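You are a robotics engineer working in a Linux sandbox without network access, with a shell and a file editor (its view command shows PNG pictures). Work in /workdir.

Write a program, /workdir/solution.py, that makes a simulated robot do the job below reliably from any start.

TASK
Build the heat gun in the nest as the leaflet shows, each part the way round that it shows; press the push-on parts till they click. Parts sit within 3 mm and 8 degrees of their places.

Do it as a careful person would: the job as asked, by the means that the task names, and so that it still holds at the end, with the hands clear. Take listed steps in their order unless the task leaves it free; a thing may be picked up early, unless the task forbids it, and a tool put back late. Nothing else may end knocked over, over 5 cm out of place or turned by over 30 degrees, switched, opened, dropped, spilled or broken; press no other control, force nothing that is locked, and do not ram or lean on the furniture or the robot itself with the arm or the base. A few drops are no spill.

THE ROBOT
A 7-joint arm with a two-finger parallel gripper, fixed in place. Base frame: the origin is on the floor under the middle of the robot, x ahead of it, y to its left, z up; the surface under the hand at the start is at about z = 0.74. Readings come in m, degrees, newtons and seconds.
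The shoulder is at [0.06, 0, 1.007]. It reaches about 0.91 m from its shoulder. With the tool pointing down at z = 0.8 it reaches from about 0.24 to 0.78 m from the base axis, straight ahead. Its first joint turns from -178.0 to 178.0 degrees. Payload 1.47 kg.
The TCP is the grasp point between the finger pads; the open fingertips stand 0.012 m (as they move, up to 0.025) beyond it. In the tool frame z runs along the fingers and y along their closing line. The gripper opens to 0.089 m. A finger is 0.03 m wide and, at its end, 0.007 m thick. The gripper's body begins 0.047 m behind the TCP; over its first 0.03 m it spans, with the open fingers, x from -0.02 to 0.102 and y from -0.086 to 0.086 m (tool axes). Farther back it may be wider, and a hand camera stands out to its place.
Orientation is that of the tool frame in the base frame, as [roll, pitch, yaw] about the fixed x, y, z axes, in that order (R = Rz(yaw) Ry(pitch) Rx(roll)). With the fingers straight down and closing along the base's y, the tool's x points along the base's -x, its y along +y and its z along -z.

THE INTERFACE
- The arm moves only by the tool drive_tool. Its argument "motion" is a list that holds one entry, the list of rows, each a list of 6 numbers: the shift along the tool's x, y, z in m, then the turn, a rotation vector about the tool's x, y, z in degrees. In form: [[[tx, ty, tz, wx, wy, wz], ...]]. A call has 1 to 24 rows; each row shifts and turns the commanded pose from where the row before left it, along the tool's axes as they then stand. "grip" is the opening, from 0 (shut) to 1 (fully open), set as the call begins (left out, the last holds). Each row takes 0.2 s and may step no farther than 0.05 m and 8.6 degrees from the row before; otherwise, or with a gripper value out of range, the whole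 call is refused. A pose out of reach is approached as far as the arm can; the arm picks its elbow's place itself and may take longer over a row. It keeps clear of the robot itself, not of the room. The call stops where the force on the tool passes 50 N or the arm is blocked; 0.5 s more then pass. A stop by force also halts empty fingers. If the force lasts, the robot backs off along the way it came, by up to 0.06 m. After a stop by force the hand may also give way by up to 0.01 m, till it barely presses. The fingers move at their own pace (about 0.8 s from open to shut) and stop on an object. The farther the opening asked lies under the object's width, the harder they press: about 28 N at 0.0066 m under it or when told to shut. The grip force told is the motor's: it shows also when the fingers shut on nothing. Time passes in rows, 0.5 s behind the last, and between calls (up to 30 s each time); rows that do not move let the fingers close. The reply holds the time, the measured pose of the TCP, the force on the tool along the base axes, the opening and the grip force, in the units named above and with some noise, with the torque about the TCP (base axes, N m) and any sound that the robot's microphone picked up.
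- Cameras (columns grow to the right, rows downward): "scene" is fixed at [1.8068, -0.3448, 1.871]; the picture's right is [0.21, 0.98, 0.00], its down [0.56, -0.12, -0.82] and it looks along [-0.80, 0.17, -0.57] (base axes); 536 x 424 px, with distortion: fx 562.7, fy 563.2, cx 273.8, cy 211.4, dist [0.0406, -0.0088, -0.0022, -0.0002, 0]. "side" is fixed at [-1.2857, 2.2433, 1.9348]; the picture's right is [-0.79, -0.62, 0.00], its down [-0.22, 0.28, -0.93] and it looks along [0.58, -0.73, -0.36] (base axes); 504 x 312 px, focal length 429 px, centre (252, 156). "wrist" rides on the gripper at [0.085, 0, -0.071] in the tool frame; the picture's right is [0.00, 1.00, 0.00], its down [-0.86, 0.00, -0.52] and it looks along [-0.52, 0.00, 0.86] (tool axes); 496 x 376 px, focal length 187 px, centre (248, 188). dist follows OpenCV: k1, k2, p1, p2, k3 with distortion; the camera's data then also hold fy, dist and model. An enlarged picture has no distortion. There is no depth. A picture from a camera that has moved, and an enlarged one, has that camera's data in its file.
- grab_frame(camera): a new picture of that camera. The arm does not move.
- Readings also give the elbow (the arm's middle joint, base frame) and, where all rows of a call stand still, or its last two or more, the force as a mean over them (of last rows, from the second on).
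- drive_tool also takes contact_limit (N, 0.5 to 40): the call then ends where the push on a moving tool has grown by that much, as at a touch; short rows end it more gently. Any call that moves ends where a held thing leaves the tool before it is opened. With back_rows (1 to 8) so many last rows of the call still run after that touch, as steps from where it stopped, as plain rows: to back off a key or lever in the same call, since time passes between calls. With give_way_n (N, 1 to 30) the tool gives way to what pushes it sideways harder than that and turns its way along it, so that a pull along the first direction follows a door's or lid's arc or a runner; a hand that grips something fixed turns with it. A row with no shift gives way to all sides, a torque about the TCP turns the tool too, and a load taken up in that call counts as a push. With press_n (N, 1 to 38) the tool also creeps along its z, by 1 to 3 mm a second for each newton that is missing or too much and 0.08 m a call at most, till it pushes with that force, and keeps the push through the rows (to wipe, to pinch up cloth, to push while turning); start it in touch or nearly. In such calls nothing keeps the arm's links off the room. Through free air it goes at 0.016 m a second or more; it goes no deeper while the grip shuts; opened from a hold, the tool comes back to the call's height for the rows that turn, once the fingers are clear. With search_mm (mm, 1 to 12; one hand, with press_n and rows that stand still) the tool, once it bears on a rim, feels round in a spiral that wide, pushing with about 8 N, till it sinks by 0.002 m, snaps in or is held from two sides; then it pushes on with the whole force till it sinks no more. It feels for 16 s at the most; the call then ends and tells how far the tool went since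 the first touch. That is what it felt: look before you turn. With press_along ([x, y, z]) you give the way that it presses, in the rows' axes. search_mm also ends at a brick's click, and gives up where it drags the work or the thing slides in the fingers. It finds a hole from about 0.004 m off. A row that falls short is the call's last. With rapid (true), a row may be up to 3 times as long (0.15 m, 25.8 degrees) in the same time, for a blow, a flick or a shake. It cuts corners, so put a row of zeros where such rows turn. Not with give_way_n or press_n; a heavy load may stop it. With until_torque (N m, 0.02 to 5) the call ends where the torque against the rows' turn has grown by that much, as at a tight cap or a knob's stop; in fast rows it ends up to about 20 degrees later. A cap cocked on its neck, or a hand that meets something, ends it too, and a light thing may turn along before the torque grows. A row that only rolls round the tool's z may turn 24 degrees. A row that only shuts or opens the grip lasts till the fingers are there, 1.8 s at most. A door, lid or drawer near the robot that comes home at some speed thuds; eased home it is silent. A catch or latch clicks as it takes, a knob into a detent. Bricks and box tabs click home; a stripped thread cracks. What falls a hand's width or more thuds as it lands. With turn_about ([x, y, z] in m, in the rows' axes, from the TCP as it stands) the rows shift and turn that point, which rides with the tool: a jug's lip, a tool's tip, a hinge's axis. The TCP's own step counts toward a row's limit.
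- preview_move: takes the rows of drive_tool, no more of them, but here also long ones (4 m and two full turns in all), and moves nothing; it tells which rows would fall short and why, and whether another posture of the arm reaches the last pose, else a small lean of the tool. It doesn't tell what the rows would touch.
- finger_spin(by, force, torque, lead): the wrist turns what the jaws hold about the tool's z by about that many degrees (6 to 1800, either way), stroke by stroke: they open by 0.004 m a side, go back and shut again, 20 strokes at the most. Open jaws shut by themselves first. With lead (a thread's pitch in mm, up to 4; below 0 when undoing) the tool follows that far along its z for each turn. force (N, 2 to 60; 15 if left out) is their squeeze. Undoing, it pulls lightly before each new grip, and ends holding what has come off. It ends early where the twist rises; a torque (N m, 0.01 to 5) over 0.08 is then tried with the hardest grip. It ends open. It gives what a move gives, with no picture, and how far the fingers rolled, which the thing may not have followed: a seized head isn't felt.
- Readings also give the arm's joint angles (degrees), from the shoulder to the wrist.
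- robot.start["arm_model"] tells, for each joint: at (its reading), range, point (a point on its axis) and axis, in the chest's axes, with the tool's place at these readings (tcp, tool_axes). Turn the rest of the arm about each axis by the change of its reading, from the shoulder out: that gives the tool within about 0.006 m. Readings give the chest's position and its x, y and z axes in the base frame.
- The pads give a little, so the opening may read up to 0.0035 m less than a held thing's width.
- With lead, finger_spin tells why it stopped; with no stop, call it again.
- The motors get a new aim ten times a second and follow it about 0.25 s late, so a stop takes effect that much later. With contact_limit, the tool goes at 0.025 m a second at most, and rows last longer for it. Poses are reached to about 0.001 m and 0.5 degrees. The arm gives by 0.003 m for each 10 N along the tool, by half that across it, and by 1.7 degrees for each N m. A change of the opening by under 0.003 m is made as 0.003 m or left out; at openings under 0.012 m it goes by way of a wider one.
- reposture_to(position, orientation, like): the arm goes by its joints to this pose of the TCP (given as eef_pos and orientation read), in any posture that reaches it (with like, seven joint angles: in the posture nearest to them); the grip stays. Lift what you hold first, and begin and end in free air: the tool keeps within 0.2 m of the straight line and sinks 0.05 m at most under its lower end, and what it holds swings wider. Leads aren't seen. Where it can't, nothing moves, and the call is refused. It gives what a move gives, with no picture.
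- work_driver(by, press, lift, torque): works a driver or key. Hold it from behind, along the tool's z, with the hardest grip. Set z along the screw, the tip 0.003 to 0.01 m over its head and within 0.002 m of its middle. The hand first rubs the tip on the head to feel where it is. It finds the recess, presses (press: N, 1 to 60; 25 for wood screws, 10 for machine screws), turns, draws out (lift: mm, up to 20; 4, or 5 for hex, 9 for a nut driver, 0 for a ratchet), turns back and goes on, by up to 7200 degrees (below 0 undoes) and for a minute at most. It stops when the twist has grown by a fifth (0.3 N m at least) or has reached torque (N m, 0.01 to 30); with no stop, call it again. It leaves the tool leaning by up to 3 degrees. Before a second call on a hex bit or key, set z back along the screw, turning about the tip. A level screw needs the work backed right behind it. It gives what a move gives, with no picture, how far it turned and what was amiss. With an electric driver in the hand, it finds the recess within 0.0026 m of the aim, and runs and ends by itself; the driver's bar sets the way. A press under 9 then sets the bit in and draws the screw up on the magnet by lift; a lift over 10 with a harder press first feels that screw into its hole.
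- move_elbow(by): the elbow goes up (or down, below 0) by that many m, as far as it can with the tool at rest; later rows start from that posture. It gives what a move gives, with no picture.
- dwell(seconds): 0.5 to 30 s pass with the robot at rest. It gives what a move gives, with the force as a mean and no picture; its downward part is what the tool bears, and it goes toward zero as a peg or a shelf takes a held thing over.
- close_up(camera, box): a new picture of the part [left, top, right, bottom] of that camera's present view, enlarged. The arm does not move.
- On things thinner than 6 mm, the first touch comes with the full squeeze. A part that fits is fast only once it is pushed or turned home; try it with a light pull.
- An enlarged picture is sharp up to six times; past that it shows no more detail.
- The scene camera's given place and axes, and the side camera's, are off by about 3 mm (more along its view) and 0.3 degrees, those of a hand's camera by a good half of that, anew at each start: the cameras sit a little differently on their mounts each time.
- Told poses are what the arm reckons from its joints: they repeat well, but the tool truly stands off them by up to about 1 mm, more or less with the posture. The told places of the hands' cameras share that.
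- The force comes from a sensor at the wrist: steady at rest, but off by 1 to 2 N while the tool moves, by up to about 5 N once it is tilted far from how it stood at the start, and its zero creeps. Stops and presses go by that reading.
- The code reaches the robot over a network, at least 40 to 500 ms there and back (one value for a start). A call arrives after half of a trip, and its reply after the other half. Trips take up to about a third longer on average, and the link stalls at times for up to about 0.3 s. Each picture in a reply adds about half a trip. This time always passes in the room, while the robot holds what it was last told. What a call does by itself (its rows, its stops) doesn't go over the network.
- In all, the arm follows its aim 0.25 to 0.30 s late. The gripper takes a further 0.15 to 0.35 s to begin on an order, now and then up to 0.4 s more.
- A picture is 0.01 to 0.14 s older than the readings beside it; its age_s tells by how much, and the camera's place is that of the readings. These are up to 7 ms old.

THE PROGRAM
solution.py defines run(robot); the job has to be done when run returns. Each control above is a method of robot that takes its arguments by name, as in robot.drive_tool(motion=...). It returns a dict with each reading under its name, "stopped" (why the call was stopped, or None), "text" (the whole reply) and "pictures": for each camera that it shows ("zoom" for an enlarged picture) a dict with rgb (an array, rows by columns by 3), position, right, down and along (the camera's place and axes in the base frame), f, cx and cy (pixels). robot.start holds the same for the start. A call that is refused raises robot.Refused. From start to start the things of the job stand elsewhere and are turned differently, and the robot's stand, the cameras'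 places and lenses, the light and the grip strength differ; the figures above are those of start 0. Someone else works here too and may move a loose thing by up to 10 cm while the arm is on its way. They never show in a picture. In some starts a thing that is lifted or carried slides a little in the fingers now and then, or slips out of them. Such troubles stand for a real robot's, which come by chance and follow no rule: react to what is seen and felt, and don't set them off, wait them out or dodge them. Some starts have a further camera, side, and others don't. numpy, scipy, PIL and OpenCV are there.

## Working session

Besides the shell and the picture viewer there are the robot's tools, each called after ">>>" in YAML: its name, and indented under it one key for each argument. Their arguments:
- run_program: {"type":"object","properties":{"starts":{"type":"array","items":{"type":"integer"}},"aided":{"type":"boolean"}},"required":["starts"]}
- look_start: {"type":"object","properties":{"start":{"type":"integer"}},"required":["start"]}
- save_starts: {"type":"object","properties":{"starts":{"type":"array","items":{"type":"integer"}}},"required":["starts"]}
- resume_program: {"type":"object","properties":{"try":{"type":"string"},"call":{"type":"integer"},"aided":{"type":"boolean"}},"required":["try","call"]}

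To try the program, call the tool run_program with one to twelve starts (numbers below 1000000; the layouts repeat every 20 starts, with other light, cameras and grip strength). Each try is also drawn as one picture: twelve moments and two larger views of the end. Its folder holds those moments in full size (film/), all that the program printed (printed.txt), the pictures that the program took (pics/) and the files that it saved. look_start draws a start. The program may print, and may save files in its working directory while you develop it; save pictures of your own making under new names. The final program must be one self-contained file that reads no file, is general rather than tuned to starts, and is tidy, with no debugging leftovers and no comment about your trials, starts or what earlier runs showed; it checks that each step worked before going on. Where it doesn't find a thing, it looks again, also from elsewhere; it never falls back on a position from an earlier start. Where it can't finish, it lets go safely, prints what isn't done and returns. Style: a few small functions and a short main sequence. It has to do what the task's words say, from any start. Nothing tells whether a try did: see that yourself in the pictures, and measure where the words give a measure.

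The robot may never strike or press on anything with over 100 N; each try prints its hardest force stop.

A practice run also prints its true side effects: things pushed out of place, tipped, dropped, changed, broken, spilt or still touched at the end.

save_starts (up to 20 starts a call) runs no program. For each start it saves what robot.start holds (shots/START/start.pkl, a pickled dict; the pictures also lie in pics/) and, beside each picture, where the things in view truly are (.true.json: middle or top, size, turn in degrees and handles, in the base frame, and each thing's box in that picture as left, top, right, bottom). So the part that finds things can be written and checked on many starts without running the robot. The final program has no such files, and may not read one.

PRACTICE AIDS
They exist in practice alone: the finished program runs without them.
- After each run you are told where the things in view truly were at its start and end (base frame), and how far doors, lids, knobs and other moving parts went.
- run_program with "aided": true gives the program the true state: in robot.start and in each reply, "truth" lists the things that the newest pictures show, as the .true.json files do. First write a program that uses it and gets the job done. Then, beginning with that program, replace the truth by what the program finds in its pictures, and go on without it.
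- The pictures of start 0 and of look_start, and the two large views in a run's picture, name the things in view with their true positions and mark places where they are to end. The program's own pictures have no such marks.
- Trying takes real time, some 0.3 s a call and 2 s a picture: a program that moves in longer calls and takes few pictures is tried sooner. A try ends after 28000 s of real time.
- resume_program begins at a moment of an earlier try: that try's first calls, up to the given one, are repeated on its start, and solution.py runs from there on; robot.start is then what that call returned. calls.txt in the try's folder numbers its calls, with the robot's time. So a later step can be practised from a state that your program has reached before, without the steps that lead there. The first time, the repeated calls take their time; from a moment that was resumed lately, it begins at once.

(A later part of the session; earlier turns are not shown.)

```bash
cd /workdir && cat runs/045_start80/log.txt | cut -c1-220 | tail -120
```

```text
   > take fan wheel
    > sight fan wheel
     #588 t1623 13r [-66.2 -40.1 5.7] {'grip': 0.635} -> [380.6 362.5 866.4] F[-0.3 0.1 -0.3] M[-0.02 -0.02 0.01] J[39 6 -90 41] g56.8/0 
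        lack(gun) [0.13 0.43 -0.64] [0.01 -0.19 0.02]
     #590 t1626 8r [66.6 -3.5 54.6]  -> [330.6 418.1 823.8] F[0.1 0.1 -1.1] M[0.01 0.03 0.01] J[38 -3 -76 33] g56.8/0 
     fit fan wheel [589, 591] [-0.12 0.18 -0.62 0.07 -0.06 0.00] score 0.78 [0.80 0.78]
    #592 t1628 4r [-1.9 -0.4 10.5]  -> [330.7 418.5 812.7] F[-0.3 0.0 -0.5] M[0.01 -0.01 0.00] J[37 -5 -74 32] g56.8/0 
       lack(gun) [-0.02 0.36 0.30] [-0.11 0.22 0.04]
    #593 t1631 14r [-6.8 -2.5 39.2] {'contact_limit': 6} -> [331.6 417.8 773.4] F[0.0 0.2 -0.5] M[-0.03 0.03 0.03] J[33 -10 -72 26] g56.8/0 
       lack(gun) [-0.69 -0.57 -0.41] [-0.01 0.22 0.04]
    #594 t1634 1r [0.0 0.0 0.0] {'grip': 0.0} -> [331.0 417.9 773.0] F[-0.1 0.4 -0.5] M[-0.03 0.02 0.02] J[33 -10 -72 26] g42.4/28 
   > lay_down 
    #595 t1639 24r [-30.4 -6.5 -57.8]  -> [333.0 375.3 826.0] F[0.0 0.3 -1.3] M[-0.02 0.01 0.01] J[30 -1 -26 35] g42.4/28 
    #596 t1645 24r [-36.8 32.5 -2.2]  -> [330.1 323.4 825.6] F[0.3 0.2 -1.8] M[-0.05 0.02 0.00] J[22 -2 42 38] g42.4/27 
    #597 t1647 4r [-1.0 3.8 15.7]  -> [330.1 320.0 809.6] F[-0.3 -0.4 -1.9] M[0.05 -0.06 0.01] J[22 -4 48 35] g42.4/27 
    > measure_hold 
     fit fan wheel [598] [-0.31 0.07 -1.42 -0.03 -0.23 0.06] score 0.72 [0.75]
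    #599 t1651 13r [0.2 -0.0 37.9] {'contact_limit': 2.5} -> [329.4 319.9 772.5] F[-0.3 -0.1 -0.4] M[0.00 -0.08 0.02] J[20 -8 52 29] g41.9/28 stopped in row 13: the force on the tool changed by as much as was asked; the 
       lack(gun) [-0.08 0.47 -0.76] [-0.17 0.30 -0.11]
    #600 t1652 1r [0.0 -0.0 0.0] {'grip': 0.596} -> [329.4 319.9 772.5] F[-0.4 0.0 -0.6] M[-0.01 -0.06 0.01] J[20 -8 52 29] g52.8/0 
 > build_in fan wheel
  > plan_seating fan wheel
   plan fan wheel NONE 74.6s
  > plan_turning fan wheel
   plan fan wheel 0.5s merit 14.4 w16 spread 6.0 short 0.0 tip [-170.3 -185.4 -39.7] z [0.00 0.00 -1.00] x [0.44 0.90 0.00] pick [-0 0 44] place [0 0 -76]
   plan fan wheel 0.6s merit 14.4 w16 spread 6.0 short 0.0 tip [-270.3 -185.5 -39.9] z [0.00 0.00 -1.00] x [0.32 0.95 0.00] pick [-0 0 44] place [0 0 -76]
  > lay_anew fan wheel
   > take fan wheel
    > sight fan wheel
     #601 t1684 3r [-0.5 -0.3 -98.2]  -> [328.7 320.1 870.5] F[0.0 0.4 -0.9] M[-0.07 0.00 0.02] J[22 2 44 46] g53.1/0 
     #602 t1689 19r [-43.0 50.1 -0.0] {'grip': 0.315} -> [335.4 245.7 870.8] F[0.1 0.6 -0.8] M[-0.09 0.01 0.01] J[12 3 -55 45] g28.0/0 
        lack(gun) [0.50 0.12 -0.30] [0.20 0.00 -0.15]
     #604 t1691 8r [74.8 -0.1 48.7]  -> [330.5 319.7 821.4] F[0.7 0.0 -1.1] M[0.00 0.11 0.02] J[17 -2 -42 37] g28.0/0 
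     fit fan wheel [603, 605] [-0.94 -3.21 0.11 0.19 0.01 -1.30] score 0.39 [0.49 0.46]
    #606 t1695 4r [1.3 -3.3 9.7]  -> [326.8 321.0 812.7] F[0.1 0.3 -0.5] M[-0.05 0.02 0.02] J[17 -3 -40 35] g28.0/0 
       lack(gun) [0.01 0.11 -0.70] [0.01 0.09 0.05]
    #607 t1697 11r [-0.0 -0.1 32.4] {'contact_limit': 6} -> [327.7 321.3 798.2] F[0.1 0.0 0.0] M[-0.03 0.01 0.02] J[17 -5 -39 33] g28.0/0 stopped in row 7: the force on the tool changed by as much as was asked; the comma
       lack(gun) [0.34 -0.72 -18.37] [-0.09 0.09 -0.05]
    !! take the fingers met something
   !! lay_anew the fingers met something
  !! build_in the fingers met something
 > recover 
  #608 t1698 1r [0.0 0.0 -0.0] {'grip': 0.365} -> [327.6 321.3 798.1] F[0.0 0.1 -0.6] M[-0.03 0.01 0.01] J[17 -5 -39 33] g32.0/0 
  #609 t1699 2r [-0.1 0.2 -74.8]  -> [326.8 320.5 872.5] F[-0.2 -0.1 -1.0] M[0.01 -0.02 0.01] J[18 1 -43 46] g32.0/0 
  #610 t1703 10r [-75.5 -35.6 -19.7] {'grip': 1} -> [272.0 254.8 892.2] F[0.2 0.3 -0.6] M[-0.06 0.04 0.01] J[20 10 -8 51] g88.3/0 
     lack(gun) [-0.83 0.40 0.17] [0.20 -0.00 0.33]
  > examine fan wheel [308 316 755] r41
   #612 t1709 23r [32.2 42.5 -11.1]  -> [302.5 314.5 904.0] F[0.2 0.0 -0.6] M[-0.01 0.04 0.01] J[6 1 -135 51] g88.3/0 
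      lack(gun) [-0.38 0.14 -0.59] [0.10 0.20 0.02]
   #614 t1713 17r [-0.2 6.5 0.2]  -> [307.1 320.8 904.3] F[-0.2 -0.2 -0.7] M[0.01 -0.03 0.01] J[13 2 -46 52] g88.3/0 
      lack(gun) [0.22 -0.03 -0.89] [-0.00 0.20 -0.08]
   #616 t1718 17r [-0.4 6.6 0.3]  -> [313.3 315.6 903.2] F[-0.2 0.3 -0.6] M[-0.06 -0.01 0.01] J[19 4 42 52] g88.3/0 
      lack(gun) [-0.54 -0.57 0.20] [0.00 0.20 0.02]
   #618 t1723 17r [-0.8 6.7 -0.1]  -> [308.9 310.8 903.2] F[0.1 0.1 -0.7] M[-0.03 0.03 0.02] J[27 6 130 51] g88.3/0 
      lack(gun) [0.28 -0.66 0.21] [-0.10 0.10 0.02]
   search fan wheel 615 0.41 [327.1 320.8 762.8]
   tumbled fan wheel [613, 615, 617, 619] 2 11s score 0.73 ('[327.7 320.9 762.2]', 'tilt 81', '[0.98 0.08 0.16]')
   > examine fan wheel [328 321 762] r15
    #620 t1737 5r [-2.8 -19.9 26.0]  -> [327.8 316.2 877.5] F[-0.1 -0.1 -0.7] M[0.00 -0.01 0.03] J[27 2 132 47] g88.3/0 
       lack(gun) [0.35 0.13 -0.13] [-0.10 0.10 0.21]
    #622 t1742 17r [-0.3 -6.2 0.1]  -> [332.1 321.5 877.6] F[-0.3 0.0 -0.8] M[0.00 -0.04 0.01] J[24 1 44 47] g88.3/0 
       lack(gun) [0.17 0.40 -0.23] [-0.00 -0.00 0.01]
    #624 t1746 17r [-0.5 -6.1 0.1]  -> [327.4 326.0 877.7] F[0.2 0.2 -0.8] M[-0.03 0.03 0.01] J[23 1 -45 47] g88.3/0 
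       lack(gun) [0.10 -0.34 -0.33] [0.00 0.10 0.01]
    #626 t1751 17r [-0.2 -6.4 0.1]  -> [322.7 320.2 877.5] F[0.2 0.2 -0.7] M[-0.05 0.04 0.00] J[20 2 -136 47] g88.3/0 
       lack(gun) [-0.18 -0.20 -0.13] [0.10 0.10 0.01]
    search fan wheel 623 0.42 [325.8 321.0 762.8]
    tumbled fan wheel [621, 623, 625, 627] 2 9s score 0.72 ('[327.7 320.9 762.3]', 'tilt 80', '[0.98 0.09 0.17]')
 > build_in fan wheel
  > plan_seating fan wheel
   plan fan wheel NONE 10.1s
  > plan_turning fan wheel
   plan fan wheel 0.6s merit 11.6 w44.4 spread 6.0 short 0.0 tip [-167.3 -183.3 -42.8] z [0.15 0.10 -0.98] x [-0.82 -0.55 -0.18] pick [-3 4 -47] place [-10 3 74]
   plan fan wheel 0.6s merit 11.6 w44.4 spread 6.0 short 0.0 tip [-267.6 -183.0 -43.0] z [0.13 0.12 -0.98] x [-0.74 -0.65 -0.18] pick [-3 4 -47] place [-10 3 74]
  > lay_anew fan wheel
   > take fan wheel
    > sight fan wheel
     #628 t1780 24r [18.9 -37.5 9.9] {'grip': 0.635} -> [265.4 319.0 867.7] F[0.2 0.3 -0.5] M[-0.07 0.01 0.01] J[32 3 13 49] g56.3/0 
     #629 t1782 8r [-13.7 -4.9 2.8] {'grip': 0.635} -> [250.5 316.7 865.6] F[0.1 -0.2 -1.1] M[0.01 0.01 0.01] J[36 4 53 50] g56.3/0 
        lack(gun) [-0.47 0.44 -0.53] [0.07 0.18 -0.06]
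     #631 t1785 8r [75.4 -3.8 42.1]  -> [325.1 322.0 822.4] F[0.1 0.2 -1.4] M[-0.06 0.01 0.02] J[32 -10 56 43] g56.3/0 
     fit fan wheel [630, 632] [0.20 0.02 -0.15 0.04 0.01 -0.04] score 0.79 [0.81 0.79]
    #633 t1787 4r [0.3 -0.6 10.2]  -> [325.5 321.7 811.9] F[0.1 0.1 -0.8] M[-0.04 0.02 0.01] J[32 -11 57 42] g56.3/0 
       lack(gun) [0.04 0.31 0.27] [0.07 0.21 0.08]
    #634 t1791 13r [0.4 -3.3 38.1] {'contact_limit': 6} -> [325.5 322.0 774.5] F[-0.5 0.1 -0.9] M[-0.05 -0.07 0.02] J[29 -18 61 36] g56.3/0 
       lack(gun) [0.48 0.19 -0.66] [-0.23 -0.08 -0.04]
    #635 t1793 1r [-0.0 -0.0 0.0] {'grip': 0.0} -> [325.6 321.9 774.7] F[-0.1 0.3 -0.9] M[-0.05 -0.01 0.01] J[29 -18 61 36] g42.9/28 
   > lay_down 
    #636 t1799 24r [0.9 5.8 -52.1]  -> [327.1 321.3 827.4] F[0.2 0.2 -2.0] M[-0.05 0.02 0.01] J[35 -14 6 44] g42.4/28 
    #637 t1804 24r [-0.7 2.4 1.2]  -> [330.1 321.0 827.3] F[-0.1 0.5 -1.3] M[-0.09 -0.02 0.01] J[39 -20 -55 45] g42.4/28 
    #638 t1805 2r [2.6 -0.2 15.8]  -> [329.9 320.7 811.7] F[0.2 0.4 -1.5] M[-0.08 0.03 0.01] J[38 -23 -52 43] g42.4/28 
    > measure_hold 
     fit fan wheel [639] [0.06 0.09 0.30 -0.02 0.26 -0.19] score 0.75 [0.77]
    #640 t1810 13r [6.2 -0.2 36.1] {'contact_limit': 2.5} -> [330.0 320.3 774.6] F[-0.4 0.1 -0.5] M[-0.05 0.03 0.01] J[35 -32 -46 39] g42.4/28 
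       lack(gun) [0.14 -0.23 -0.43] [0.03 0.22 0.10]
    #641 t1811 1r [0.0 -0.0 0.0] {'grip': 0.601} -> [330.1 320.4 774.6] F[0.1 0.2 -0.7] M[-0.07 0.00 0.00] J[35 -32 -46 39] g53.6/0 
 > build_in fan wheel
  > plan_seating fan wheel
   plan fan wheel NONE 65.2s
  > plan_turning fan wheel
   plan fan wheel 0.5s merit 14.4 w16 spread 6.0 short 0.0 tip [-170.3 -185.4 -39.7] z [0.00 0.00 -1.00] x [-0.44 -0.90 -0.00] pick [0 0 -16] place [-0 -0 104]
   plan fan wheel 0.4s merit 14.4 w16 spread 6.0 short 0.0 tip [-270.3 -185.5 -39.9] z [0.00 0.00 -1.00] x [-0.32 -0.95 -0.00] pick [0 0 -16] place [-0 -0 104]
  > lay_anew fan wheel
   > take fan wheel
    > sight fan wheel
     #642 t1842 3r [-17.5 -0.0 -96.3]  -> [330.1 320.3 872.5] F[0.1 0.2 -0.7] M[-0.08 -0.01 0.00] J[40 -13 -61 51] g53.6/0 
     #643 t1847 18r [-44.5 -49.9 1.7] {'grip': 0.315} -> [267.2 278.6 870.0] F[0.1 0.4 -0.8] M[-0.06 0.01 0.02] J[40 18 6 47] g28.5/0 
        lack(gun) [0.03 0.39 0.37] [-0.10 0.20 0.02]
     #645 t1850 8r [75.1 0.1 48.2]  -> [329.9 320.4 822.2] F[0.5 0.2 -0.5] M[-0.04 0.08 0.02] J[43 -6 21 38] g28.5/0 
     fit fan wheel [644, 646] [1.29 0.27 0.51 -0.19 0.25 1.90] score 0.38 [0.46 0.49]
    #647 t1853 4r [-0.5 1.4 9.6]  -> [330.1 318.9 812.4] F[0.1 0.1 -0.7] M[-0.02 0.03 0.02] J[42 -8 20 36] g28.5/0 
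       lack(gun) [-0.01 0.13 -0.01] [0.21 0.19 -0.18]
    #648 t1855 11r [0.0 0.2 32.2] {'contact_limit': 6} -> [330.5 319.6 797.8] F[-0.3 0.2 1.2] M[-0.06 -0.01 0.01] J[41 -12 23 34] g28.5/0 stopped in row 8: the force on the tool changed by as much as was asked; the comma
       lack(gun) [0.73 -0.24 -17.58] [0.21 0.19 -0.18]
    !! take the fingers met something
   !! lay_anew the fingers met something
  !! build_in the fingers met something
> stand_clear 
 #649 t1857 3r [-0.4 -0.2 -115.4]  -> [330.6 318.0 913.6] F[0.2 -0.2 -0.4] M[0.00 0.03 0.02] J[42 7 8 53] g28.5/0 
== end real 2894s cpu 925s
```

```bash
cd /workdir && grep -nE "^ ?> (build_in|check_seat|recover|drive_home)|!!|plan .* NONE" runs/045_start80/log.txt | cut -c1-160 | head -120
```

```text
123: > build_in lower half
162: > check_seat lower half
174: > build_in heater
211: > check_seat heater
224: > build_in vane ring
261: > check_seat vane ring
271: > build_in motor
313: > check_seat motor
323: > build_in fan wheel
325:   plan fan wheel NONE 26.7s
356: > build_in fan wheel
467: > drive_home fan wheel
516: > check_seat fan wheel
528: > build_in air grille
569: > check_seat air grille
579: > build_in trigger
616: > check_seat trigger
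626: > build_in switch
666: > check_seat switch
676: > build_in board
709: > check_seat board
719: > build_in cutout
758: > check_seat cutout
768: > build_in inlet
804: > check_seat inlet
814: > build_in capacitor
846: > check_seat capacitor
856: > check_seat lower half
867: > check_seat heater
876: > check_seat vane ring
885: > check_seat motor
894: > check_seat fan wheel
901: > build_in fan wheel
903:   plan fan wheel NONE 87.2s
934: > build_in fan wheel
936:   plan fan wheel NONE 99.5s
952:    !! take the fingers met something
953:   !! lay_anew the fingers met something
954:  !! build_in the fingers met something
955: > recover 
981: > build_in fan wheel
983:   plan fan wheel NONE 19.1s
1009: > build_in fan wheel
1011:   plan fan wheel NONE 70.4s
1033:    !! take the fingers met something
1034:   !! lay_anew the fingers met something
1035:  !! build_in the fingers met something
1036: > recover 
1065: > build_in fan wheel
1067:   plan fan wheel NONE 16.7s
1092: > build_in fan wheel
1094:   plan fan wheel NONE 74.6s
1110:    !! take the fingers met something
1111:   !! lay_anew the fingers met something
1112:  !! build_in the fingers met something
1113: > recover 
1140: > build_in fan wheel
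1142:   plan fan wheel NONE 10.1s
1168: > build_in fan wheel
1170:   plan fan wheel NONE 65.2s
1186:    !! take the fingers met something
1187:   !! lay_anew the fingers met something
1188:  !! build_in the fingers met something
```

```bash
cd /workdir && cat src/f_finding.py src/d_planning.py
```

```text
# ---------------------------------------------------------------- finding things

TILES = (310, 270), (530, 330), (760, 360)
HEADROOM = 108
SURE = 0.36


class Bench:
    """The table, what is known of the things on it, and the ways to look at them."""

    def __init__(self, arm):
        self.arm, self.table, self.top = arm, 740, None
        self.leaflet, self.nest, self.rack = fixtures()
        self.parts = gun_parts()
        self.things = {thing.name: thing for thing in [self.leaflet, self.nest, self.rack, *self.parts]}

    def known(self, *but):
        """Shapes and poses of all that has been found and is not in the hand."""
        return [(thing.shape, thing.pose) for thing in self.things.values() if thing.pose is not None and thing not in (self.arm.load, *but)]

    def shift(self, thing, T):
        """Gives a thing a new pose; the parts that are seated on it follow."""
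        for part in self.parts:
            if part.seated and part.base == thing.name:
                self.shift(part, T @ inv(thing.pose) @ part.pose)
        thing.pose = T

    def seat(self, part):
        """The part's place on its base, as that stands now."""
        base = self.things[part.base]
        return base.pose @ inv(base.seat) @ part.seat

    def relief(self, place, *but):
        return Relief(place, self.table, self.known(*but))

    def bulk(self):
        """Points on the hand and on what it holds, in the tool's frame."""
        load = [apply(self.arm.held, self.arm.load.shape.corners)] if self.arm.load else []
        return np.concatenate([hand(self.arm.gap), *load])

    def skyline(self, points):
        """How high things may stand near these points. A loose one may have been moved by 10 cm."""
        height = self.table
        for thing in self.things.values():
            if thing.pose is not None and thing not in (self.arm.load, self.leaflet):
                loose = thing in self.parts and not thing.seated and thing.name not in RACK_PLACES
                near = norm(points[:, :2] - thing.centre[:2], axis=1) < thing.shape.radius + (100 if loose else 30)
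                height = np.maximum(height, near * apply(thing.pose, thing.shape.corners)[:, 2].max())
        return height

    def raised(self, tool, barely=False):
        """The pose, lifted till it clears all that lies on the table."""
        points = apply(tool, self.bulk())
        floor = self.skyline(points) + 14 if barely else self.table + HEADROOM
        return pose(z=max(0, (floor - points[:, 2]).max())) @ tool

    def leaflet_room(self, tool):
        if self.leaflet.pose is None:
            return np.inf
        planes = self.leaflet.shape.faces[-1] @ inv(self.leaflet.pose)
        return (apply(tool, self.bulk()) @ planes[:, :3].T + planes[:, 3]).max(1).min()

    def route(self, goal, farthest):
        """Poses that lead up, round the shoulder at no more than a distance, and down to the goal. A load is carried low and slowly."""
        shoulder, laden, ends = self.arm.shoulder, self.arm.load is not None, []
        pace = 0.4 if laden else 1
        for tool, lean_and_twist in (self.arm.tool, self.arm.twist_posture()), (goal, posture(goal, self.arm.shoulder)):
            arm = tool[:3, 3] - shoulder
            level = min(self.arm.tool[2, 3], goal[2, 3]) if laden else self.raised(tool)[2, 3]
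            ends.append(np.r_[min(norm(arm[:2]), farthest), bearing(arm), level - shoulder[2], lean_and_twist])
        change = np.abs(ends[1] - ends[0])
        count = int(max(norm(change[:3] * [1, 10, 1]) / 36, (change[1] + norm(change[3:])) / 7.2) / pace) + 2
        arc = [from_posture(shoulder + apply(pose(rz=azimuth), [r, 0, z]), rest, shoulder) for r, azimuth, z, *rest in np.linspace(*ends, count)]
        keys = [self.arm.aim, *[self.raised(T, barely=laden) for T in (self.arm.aim, *arc, goal)], goal]
        return [T for a, b in zip(keys, keys[1:]) for T in between(a, b, 40 * pace)]

    def travel(self, goal, gap=None):
        """Goes to a pose, past the leaflet. The fingers take up a new opening only once they are clear of everything."""
        options, clear = {}, self.raised(self.arm.aim)
        if gap and abs(gap - self.arm.gap) > 1:
            options = {"grip": min(1, float(gap) / FULL_GAP)}
            if clear[2, 3] > self.arm.aim[2, 3] + 15:
                self.arm.line(clear)
        routes = [self.route(goal, farthest) for farthest in (900, 600, 520, 440)]
        if not self.arm.follow(max(routes, key=lambda route: min(25, *map(self.leaflet_room, route))), **options):
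            raise Trouble("the arm was stopped on its way")

    def straighten(self):
        """Unwinds the arm, high over the table, if it has wound up."""
        if abs(self.arm.reply["joint angles"][2]) > 50:
            out = unit((self.arm.tool[:3, 3] - self.arm.shoulder) * [1, 1, 0])
            self.travel(from_posture(np.r_[(self.arm.shoulder + 400 * out)[:2], self.table + 300], (0, 0, 0), self.arm.shoulder))
            self.arm.unwind()

    def overlook(self, point, twists=(0, 60, -60, 120, -120), height=200, aside=0):
        """Brings the camera over a point of the table, or so far aside of it, as well as the arm can."""
        def cost(tool):
            return strain(self.raised(tool), self.arm.shoulder) + max(0, 30 - self.leaflet_room(self.raised(tool)))
        tools = [from_posture(np.r_[point[:2], self.table], (0, lean, twist), self.arm.shoulder) for lean in (0, 15, -15, -30) for twist in twists]
        tools = [pose(*height * unit(Z - aslant * tool[:3, 2])) @ tool @ pose(*aside * X - CAMERA) for tool in tools for aslant in (0, 9)]
        with suppress(Trouble):
            self.travel(self.raised(min(tools, key=cost)), FULL_GAP)

    def scan(self, shift=0):
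        """Wide views and enlarged tiles of the whole table."""
        views = []
        self.straighten()
        for azimuth in np.arange(90, -91, -30) * np.sign(bearing(self.arm.tool[:3, 3] - self.arm.shoulder) + 0.1) + shift:
            station = pose(*self.arm.shoulder[:2], self.table, rz=azimuth)
            self.travel(station @ pose(580, 0, 430, ry=-25) @ DOWN @ pose(*-CAMERA), FULL_GAP)
            views.append([self.arm.view(), *[self.arm.view(apply(station, r * X), size) for r, size in TILES]])
        wide, tiles = [row[0] for row in views], [tile for row in views for tile in row[1:]]
        self.arm.wood = wood_colour(tiles)
        for view in wide + tiles:
            view.wood = self.arm.wood
        self.top = table_top(tiles, self.table)
        return wide, tiles

    def on_table(self, point, margin=0):
        column, row = np.clip(apply(inv(GROUND), point)[:2], 0, np.array(self.top.shape[::-1]) - 1).astype(int)
        return grown(self.top, -margin - 1)[row, column]

    def free_spots(self, part):
        """Places on the table with room around them, the handiest first."""
        taken = ~self.top.astype(bool) * np.uint8(1)
        for shape, T in *self.known(part), (MUZZLE_ROOM, self.nest.pose):
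            cv2.fillConvexPoly(taken, cv2.convexHull(apply(inv(GROUND) @ T, shape.corners)[:, :2].astype(np.int32)), 1)
        room = cv2.distanceTransform(1 - taken, cv2.DIST_L2, 5)[::5, ::5].T.ravel() * GROUND[0, 0]
        spots = apply(pose(z=self.table) @ GROUND, grid(range(0, taken.shape[1], 5), range(0, taken.shape[0], 5)))
        merit = (np.minimum(room, part.shape.radius + 60) - 0.15 * np.abs(norm((spots - self.arm.shoulder)[:, :2], axis=1) - 420)
                 - 0.03 * norm(spots - part.centre, axis=1))
        merit[room < 0.7 * part.shape.radius + 20] = -np.inf
        while merit.max() > -np.inf:
            yield spots[merit.argmax()]
            merit[norm(spots - spots[merit.argmax()], axis=1) < 100] = -np.inf

    def spots(self, views, eager=False):
        """Where the views show something on the table that is not known yet; if eager, one of them is enough."""
        groups = [[view] for view in views] if eager else [views]
        cells = np.any([unknown_cells(group, self.table, self.known()) for group in groups], axis=0)
        return [(spot, radius) for spot, radius in patches(cells, self.table) if norm(spot - self.arm.shoulder) < 950]

    def find_large(self, thing, wide, tiles):
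        """Looks for a large thing around the patches of its colour."""
        found = []
        for spot, _ in patches(ground(tiles, self.table, self.known(), thing.colour) & self.top, self.table)[:4]:
            view = min(wide, key=lambda view: norm(view.eye - spot))
            rough, first = recognise(thing, view, thing.rests[:1], spot, 0.9 * thing.shape.radius, self.known())
            if rough is not None and self.on_table(apply(rough, thing.shape.centre)):
                for reach in 5, 10:
                    T, score = fit(thing.shape, rough, [tile for tile in tiles if tile.shows(thing.shape, rough)] or [view], FLAT, reach, self.known())
                    found.append((T, 0.3 * first + 0.7 * score))
        T, score = max(found, key=lambda entry: entry[1], default=(None, 0))
        thing.pose = T if score > SURE else None

    def find_rack(self, wide, tiles):
        """Looks for the rack with the parts that it holds."""
        load = [solid for name, place in RACK_PLACES.items() for solid in placed(place, *self.things[name].shape.solids)]
        full = Thing("full rack", "brown", Shape(self.rack.shape.solids[0], *load, bulk=self.rack.shape.solids[1:], step=2.5))
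        self.find_large(full, wide, tiles)
        if full.pose is not None:
            self.rack.pose = full.pose
            for name, place in RACK_PLACES.items():
                self.things[name].pose = full.pose @ place

    def calibrate(self):
        """Measures the nest, the table's height and the camera's mount."""
        views, finger_views = [], []
        for twist in 120, 40, -40, -120:
            self.overlook(self.nest.centre, [twist], 230)
            views += [self.arm.view(apply(self.nest.pose, point), 130) for point in ([25, 0, -25], [139, 0, -25], [60, -155, -25])]
            finger_views.append(self.arm.view(self.arm.tool[:3, 3], 90))
        self.nest.pose, self.arm.mount = calibrate(self.nest.shape, self.nest.pose, views, finger_views)
        self.table = self.nest.pose[2, 3] - NEST_HEIGHT

    def identify(self, spots, attempt):
        """Looks closely at each spot and shares the spots out among the missing parts, less choosy with each attempt."""
        missing = [part for part in self.parts if part.pose is None]
        found = []
        for spot, radius in sorted(spots, key=lambda entry: bearing(entry[0])):
            self.overlook(spot)
            view = self.arm.view(spot, 2 * radius + 70)
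            if any(norm(other - spot) < radius + 15 for other, _ in self.spots([view])):
                found.append([recognise(part, view, part.rests[:1 if attempt < 2 else None], spot, radius + 10, self.known()) for part in missing])
        if found:
            for i, j in zip(*linear_sum_assignment([[score ** 2 for _, score in row] for row in found], maximize=True)):
                if found[i][j][1] > (1.4 - 0.2 * attempt) * SURE:
                    missing[j].pose = found[i][j][0]

    def examine(self, part, spot, radius, hint):
        """Looks from four sides how a part lies near a spot, be it askew or on top of others. None if it is not there."""
        views, reach, others = [], part.shape.radius + radius, self.known()
        for twist in np.array([135, 45, -45, -135]) * np.sign(self.arm.twist_posture()[2] + 0.1):
            self.overlook(spot, [twist], 170 + reach, 90)
            views.append(self.arm.view(spot, 2 * reach + 10))
        flat, _ = recognise(part, views[1], part.rests, np.r_[spot[:2], self.table], radius, others)
        T, score = fit_tumbled(part, views, [hint, flat], others)
        if score < (1.3 if part.large else 1.8) * SURE:
            T, score = fit_tumbled(part, views, [T, *tumbled_guesses(part, views, spot, radius)], others)
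        if radius > 15 and not part.large and score > 0.9 * SURE:
            return self.examine(part, apply(T, part.shape.centre), 15, T)
        return T if score > 1.3 * SURE else None

    def leads(self, part, hints):
        """Spots near which a lost part may lie, each with a radius; the likeliest come first."""
        def strays(views, eager):
            return sorted([(spot + 15 * Z, radius) for spot, radius in self.spots(views, eager)], key=lambda entry: norm(entry[0] - middle))[:5]

        for middle in [apply(hint, part.shape.centre) for hint in hints]:
            self.overlook(middle, height=200 + part.shape.radius)
            yield from strays([self.arm.view(middle, 2 * part.shape.radius + 240)], False)
            yield np.r_[middle[:2], self.table + 35], 65
        for shift in 0, 15:
            yield from strays(self.scan(shift)[1], shift > 0)
            for spot in *apply(self.nest.pose, grid((30, 140), (10, -80, -160), (-20,))), *apply(self.rack.pose, grid((-45, 45), (0,), (25,))):
                yield spot + shift * X, 70

    def find_again(self, part, hints):
        """Looks for a part near the poses where it was last known, and else all over the table, the nest and the rack."""
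        was, part.pose = part.pose, None
        try:
            sightings = (self.examine(part, spot, radius, was) for spot, radius in self.leads(part, [was, *hints]))
            found = next((T for T in sightings if T is not None), None)
        finally:
            part.pose = was
        if found is None:
            raise Hopeless(f"the {part.name} is not to be found")
        centre = apply(found, part.shape.centre)
        flat = pose(*centre[:2], self.table) @ settled(part.shape, found)
        part.seated = part.seated and norm(centre - part.centre) < 12
        self.shift(part, flat if norm(apply(flat - found, part.shape.corners), axis=1).max() < 2.5 else found)

    def find_missing(self, attempt):
        wide, tiles = self.scan((0, 15, -8)[attempt])
        for thing in self.leaflet, self.nest, self.things["lower half"], self.things["upper half"]:
            if thing.pose is None:
                self.find_large(thing, wide, tiles)
        if self.rack.pose is None:
            self.find_rack(wide, tiles)
        if self.leaflet.pose is not None and self.nest.pose is not None:
            if np.allclose(self.arm.mount, pose()):
                self.calibrate()
            self.identify(self.spots(tiles, eager=attempt > 0), attempt)

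    def survey(self):
        """Finds whatever is missing, looking again from other places if need be."""
        for attempt in range(3):
            with suppress(Trouble):
                self.find_missing(attempt)
            missing = [name for name, thing in self.things.items() if thing.pose is None]
            if not missing:
                return
        raise Hopeless("not found: " + ", ".join(missing))


# ---------------------------------------------------------------- planning

DOWN = pose(rx=180)
MARGINS = np.array([0.5, 1, 2, 4, 7])
Move = namedtuple("Move", "merit source grasp width spread goal short")
NO_MOVE = Move(-np.inf, *[None] * 6)


def skeleton(solid, step):
    """Points along a convex solid's edges."""
    return np.r_[solid, [edge[0] for edge in hull_edges(ConvexHull(solid), step)]]


FINGER = np.r_[np.concatenate([skeleton(solid, step) for solid, step in zip(finger_solids(0)[::2], (3, 2.2, 4, 9))]) - finger_tip(0) * Z,
               grid(np.linspace(-8, 8, 5), (10.5,), (-8.3,))]
BODY = np.r_[grid(np.linspace(-22, 22, 7), np.linspace(-52, 52, 11), (-44,)),
             skeleton(np.r_[box(-22, 22, -52, 52, -50, -44), box(-36, 36, -58, 58, -120, -110)], 20),
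             skeleton(lathe((48, -110), (52, -290), sides=8), 30), skeleton(box(68, 112, -20, 20, -108, -58), 12),
             skeleton(box(30, 80, -9, 9, -125, -85), 20)]


def hand(gap):
    """Points on the hand at an opening, in the tool's frame."""
    return np.concatenate([*paired(FINGER + [0, gap / 2, finger_tip(gap)]), BODY])


def open_gap(width, spread):
    return max(width + 2 * spread, 12.6)


class Relief:
    """A height map of the things around a place, in layers that are widened by each of MARGINS."""
    CELL, SIZE = 0.5, 1200

    def __init__(self, place, floor, things):
        self.corner = place[:2] - self.CELL * self.SIZE / 2
        height, layers = np.full((self.SIZE, self.SIZE), floor, np.float32), []
        for shape, T in things:
            for solid, planes in zip(placed(T, *shape.solids), shape.faces):
                self.add(height, solid, planes @ inv(T))
        for cells in np.diff(np.r_[0, MARGINS]) / self.CELL:
            height = cv2.dilate(height, cv2.getStructuringElement(cv2.MORPH_ELLIPSE, (2 * int(cells) + 1,) * 2))
            layers.append(height)
        self.layers = np.array(layers)

    def add(self, height, solid, planes):
        cells = np.clip((solid[:, :2] - self.corner) / self.CELL + 0.5, 0, self.SIZE - 1).astype(int)
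        (i0, j0), (i1, j1) = cells.min(0), cells.max(0) + 1
        x, y = self.corner[0] + self.CELL * np.arange(i0, i1)[:, None], self.corner[1] + self.CELL * np.arange(j0, j1)
        top, bottom = np.inf, -np.inf
        for a, b, c, d in planes:
            if c > -1e-4:
                top = np.minimum(top, -(a * x + b * y + d) / max(c, 1e-4))
            else:
                bottom = np.maximum(bottom, -(a * x + b * y + d) / c)
        height[i0:i1, j0:j1] = np.maximum(height[i0:i1, j0:j1], np.where(top >= bottom, top, 0))

    def overlap(self, tool, points, shifts=np.zeros((1, 3))):
        """How deep the tool's points sink into each layer (columns), for each shift along the tool's axes (rows)."""
        points, shifts = apply(tool, points), shifts @ tool[:3, :3].T
        points = points[points[:, 2] + shifts[:, 2].min() < self.layers[-1, ::4, ::4].max() + 5]
        if not len(points):
            return np.full((len(shifts), len(MARGINS)), -5.0)
        cells = ((points[:, 1::-1] - self.corner[::-1]) / self.CELL).astype(np.float32) + (shifts[:, None, 1::-1] / self.CELL).astype(np.float32)
        heights = [(sample(layer, cells, cv2.INTER_NEAREST) - points[:, 2].astype(np.float32)).max(1) for layer in self.layers]
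        return np.transpose(heights) - shifts[:, 2:]


def posture(tool, shoulder):
    """The tool's lean (two rotation-vector parts) and its twist, both seen from the shoulder's bearing."""
    local = pose(rz=-bearing(tool[:3, 3] - shoulder)) @ tool @ DOWN
    (xx, yx, zx), (xy, yy, zy), (_, _, zz) = local[:3, :3]
    lean = np.degrees(np.arctan2(np.hypot(zx, zy), zz)) / (np.hypot(zx, zy) + 1e-12)
    return np.array([-zy * lean, zx * lean, bearing((xx + yy, xy - yx))])


def from_posture(place, lean_and_twist, shoulder):
    rx, ry, twist = lean_and_twist
    return pose(*place, rz=bearing(place - shoulder)) @ pose(rx=rx, ry=ry) @ pose(rz=twist) @ DOWN


def strain(tool, shoulder):
    """How awkward a tool pose is for the arm; infinite if it is out of reach or the wrist would flip there."""
    along, flange = tool[:3, 2], apply(tool, [0, 0, -247]) - shoulder
    out = unit(flange * [1, 1, 0])
    ahead = unit(out - (out @ along) * along)
    wrist = flange - 76 * ahead
    stretch = norm(wrist)
    if along[2] > -0.42 or stretch > 642 or wrist @ out < 85:
        return np.inf
    pitch = np.arcsin(wrist[2] / stretch) - np.arccos((351 ** 2 + stretch ** 2 - 298 ** 2) / (2 * 351 * stretch)) - 0.22
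    bend = (np.cos(pitch) * out + np.sin(pitch) * Z) @ ahead
    sideways, outward, twist = posture(tool, shoulder)
    if bend < 0.12 or abs(twist) > 168 - 0.9 * abs(sideways):
        return np.inf
    return 0.06 * np.hypot(sideways, outward) + 0.003 * abs(twist) + 0.001 * max(0, stretch - 595) ** 2 + 4 * max(0, 0.45 - bend)


def pinches(part, width, turned, patch):
    """The shifts that bring a tool, turned like this, over a hold's faces, and how well each would hold."""
    points, centre, tip = apply(inv(turned), patch), apply(inv(turned), part.shape.centre), finger_tip(width)
    x, z = points[:, 0], points[:, 2]
    reach = (np.ptp(x) + 22) // 4
    shifts = grid(x.mean() + 2 * np.arange(-reach, reach + 1), (0,), z.min() - tip + np.r_[3:18:1.0, 18:32:2.0])
    across, behind = 15 - np.abs(x - shifts[:, :1]), tip - 1.5 + shifts[:, 2:] - z
    depth = np.minimum(np.minimum(across, behind), np.minimum(37 - behind, (across + behind - 2) * 0.7))
    touch = (depth > 0.3) / np.maximum((depth > 0.3).sum(1, keepdims=True), 1)
    middle = touch @ points
    span = np.sqrt(12 * np.maximum(touch @ (points ** 2).sum(1) - (middle ** 2).sum(1), 0))
    depth = depth.max(1)
    quality = (np.minimum(depth, 10) - 3 * np.maximum(3 - depth, 0) + 0.3 * np.minimum(span, 22)
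               - 0.04 * norm(middle - centre, axis=1) - 0.03 * np.abs(middle[:, 0] - shifts[:, 0]))
    return shifts[depth > 1.5], quality[depth > 1.5]


def pick_cost(relief, own, tool, width, shifts):
    """For each shift, the cost of closing the fingers there, and how far they can stand off the part before."""
    shut, spreads, costs = relief.overlap(tool, hand(width), shifts), np.array([6, 2.5]), []
    for spread in spreads:
        opened = hand(open_gap(width, spread))
        clear = (np.maximum(shut, relief.overlap(tool, opened, shifts)) < -1.2) & (own.overlap(tool, opened, shifts)[:, 1:2] < -0.8)
        costs.append(np.where(clear, 5 / MARGINS + 3 / spread, np.inf).min(1))
    return np.min(costs, 0), spreads[np.argmin(costs, 0)]


def release_cost(relief, tool, width, shifts, path, drop):
    """For each shift, the cost of coming in by the path and letting go at most `drop` higher, and how much higher."""
    states = [(tool, open_gap(width, 2)), (tool, width), *[(pose(*offset) @ tool, width) for offset in path]]
    short = np.maximum(np.max([relief.overlap(T, hand(gap), shifts) for T, gap in states], axis=0) + 0.8, 0)
    costs = np.where(short <= drop, 0.7 * short + 2.5 / MARGINS, np.inf)
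    return costs.min(1), short[np.arange(len(short)), costs.argmin(1)]


def plan_move(part, goals, here, there, shoulder, path=(), drop=0):
    """The best grasp that takes a part from where it is to one of the goals, given the reliefs at both ends."""
    def options(poses, tool, slant):
        costs = [(strain(T @ tool, shoulder) + 8 * abs(T[2] @ tool[:, 1]), i) for i, T in enumerate(poses)
                 if T[2] @ tool[:, 2] < -0.42 and abs(T[2] @ tool[:, 1]) < slant]
        return [(cost, poses[i]) for cost, i in sorted(costs) if cost < np.inf]

    own, best = Relief(part.centre, 0, [(part.shape, part.pose)]), NO_MOVE
    sources, ways = [part.pose @ T for T in part.alike], []
    for (width, frame, patch), tilt, flip in product(part.holds, range(0, 360, 10), (0, 180)):
        turned = frame @ pose(ry=tilt) @ pose(rz=flip)
        middle = turned @ pose(*apply(inv(turned) @ frame, patch.mean(0)))
        ends = options(goals, middle, 0.3)
        starts = ends and options(sources, middle, 0.5)
        if starts:
            ways.append((starts[0][0] + ends[0][0], width, turned, apply(frame, patch), starts, ends))
    for rank, (_, width, turned, patch, starts, ends) in enumerate(sorted(ways, key=lambda way: way[0])):
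        if best.width and rank > 30:
            break
        shifts, quality = pinches(part, width, turned, patch)
        level = min([source @ turned for source in sources], key=lambda tool: abs(tool[2, 1]) + tool[2, 2] / 9)
        quality[own.overlap(level, hand(width + 3), shifts)[:, 0] > -0.8] = -np.inf
        for (end, goal), (start, source) in product(ends[:3], starts[::len(starts) // 13 + 1]):
            keep = np.flatnonzero(quality - start - end - 2 > best.merit)
            if len(keep):
                cost, short = release_cost(there, goal @ turned, width, shifts[keep], path, drop)
                merit = quality[keep] - start - end - cost
                good = merit - 1.5 > best.merit
                keep, merit, short = keep[good], merit[good], short[good]
            if len(keep):
                cost, spread = pick_cost(here, own, source @ turned, width, shifts[keep])
                i = np.argmax(merit - cost)
                move = Move(merit[i] - cost[i], source, turned @ pose(*shifts[keep[i]]), width, spread[i], goal, short[i])
                if move.merit > best.merit and max(strain(pose(z=z) @ T @ move.grasp, shoulder) for T in (source, goal) for z in (0, 110)) < np.inf:
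                    best = move
    return best
```

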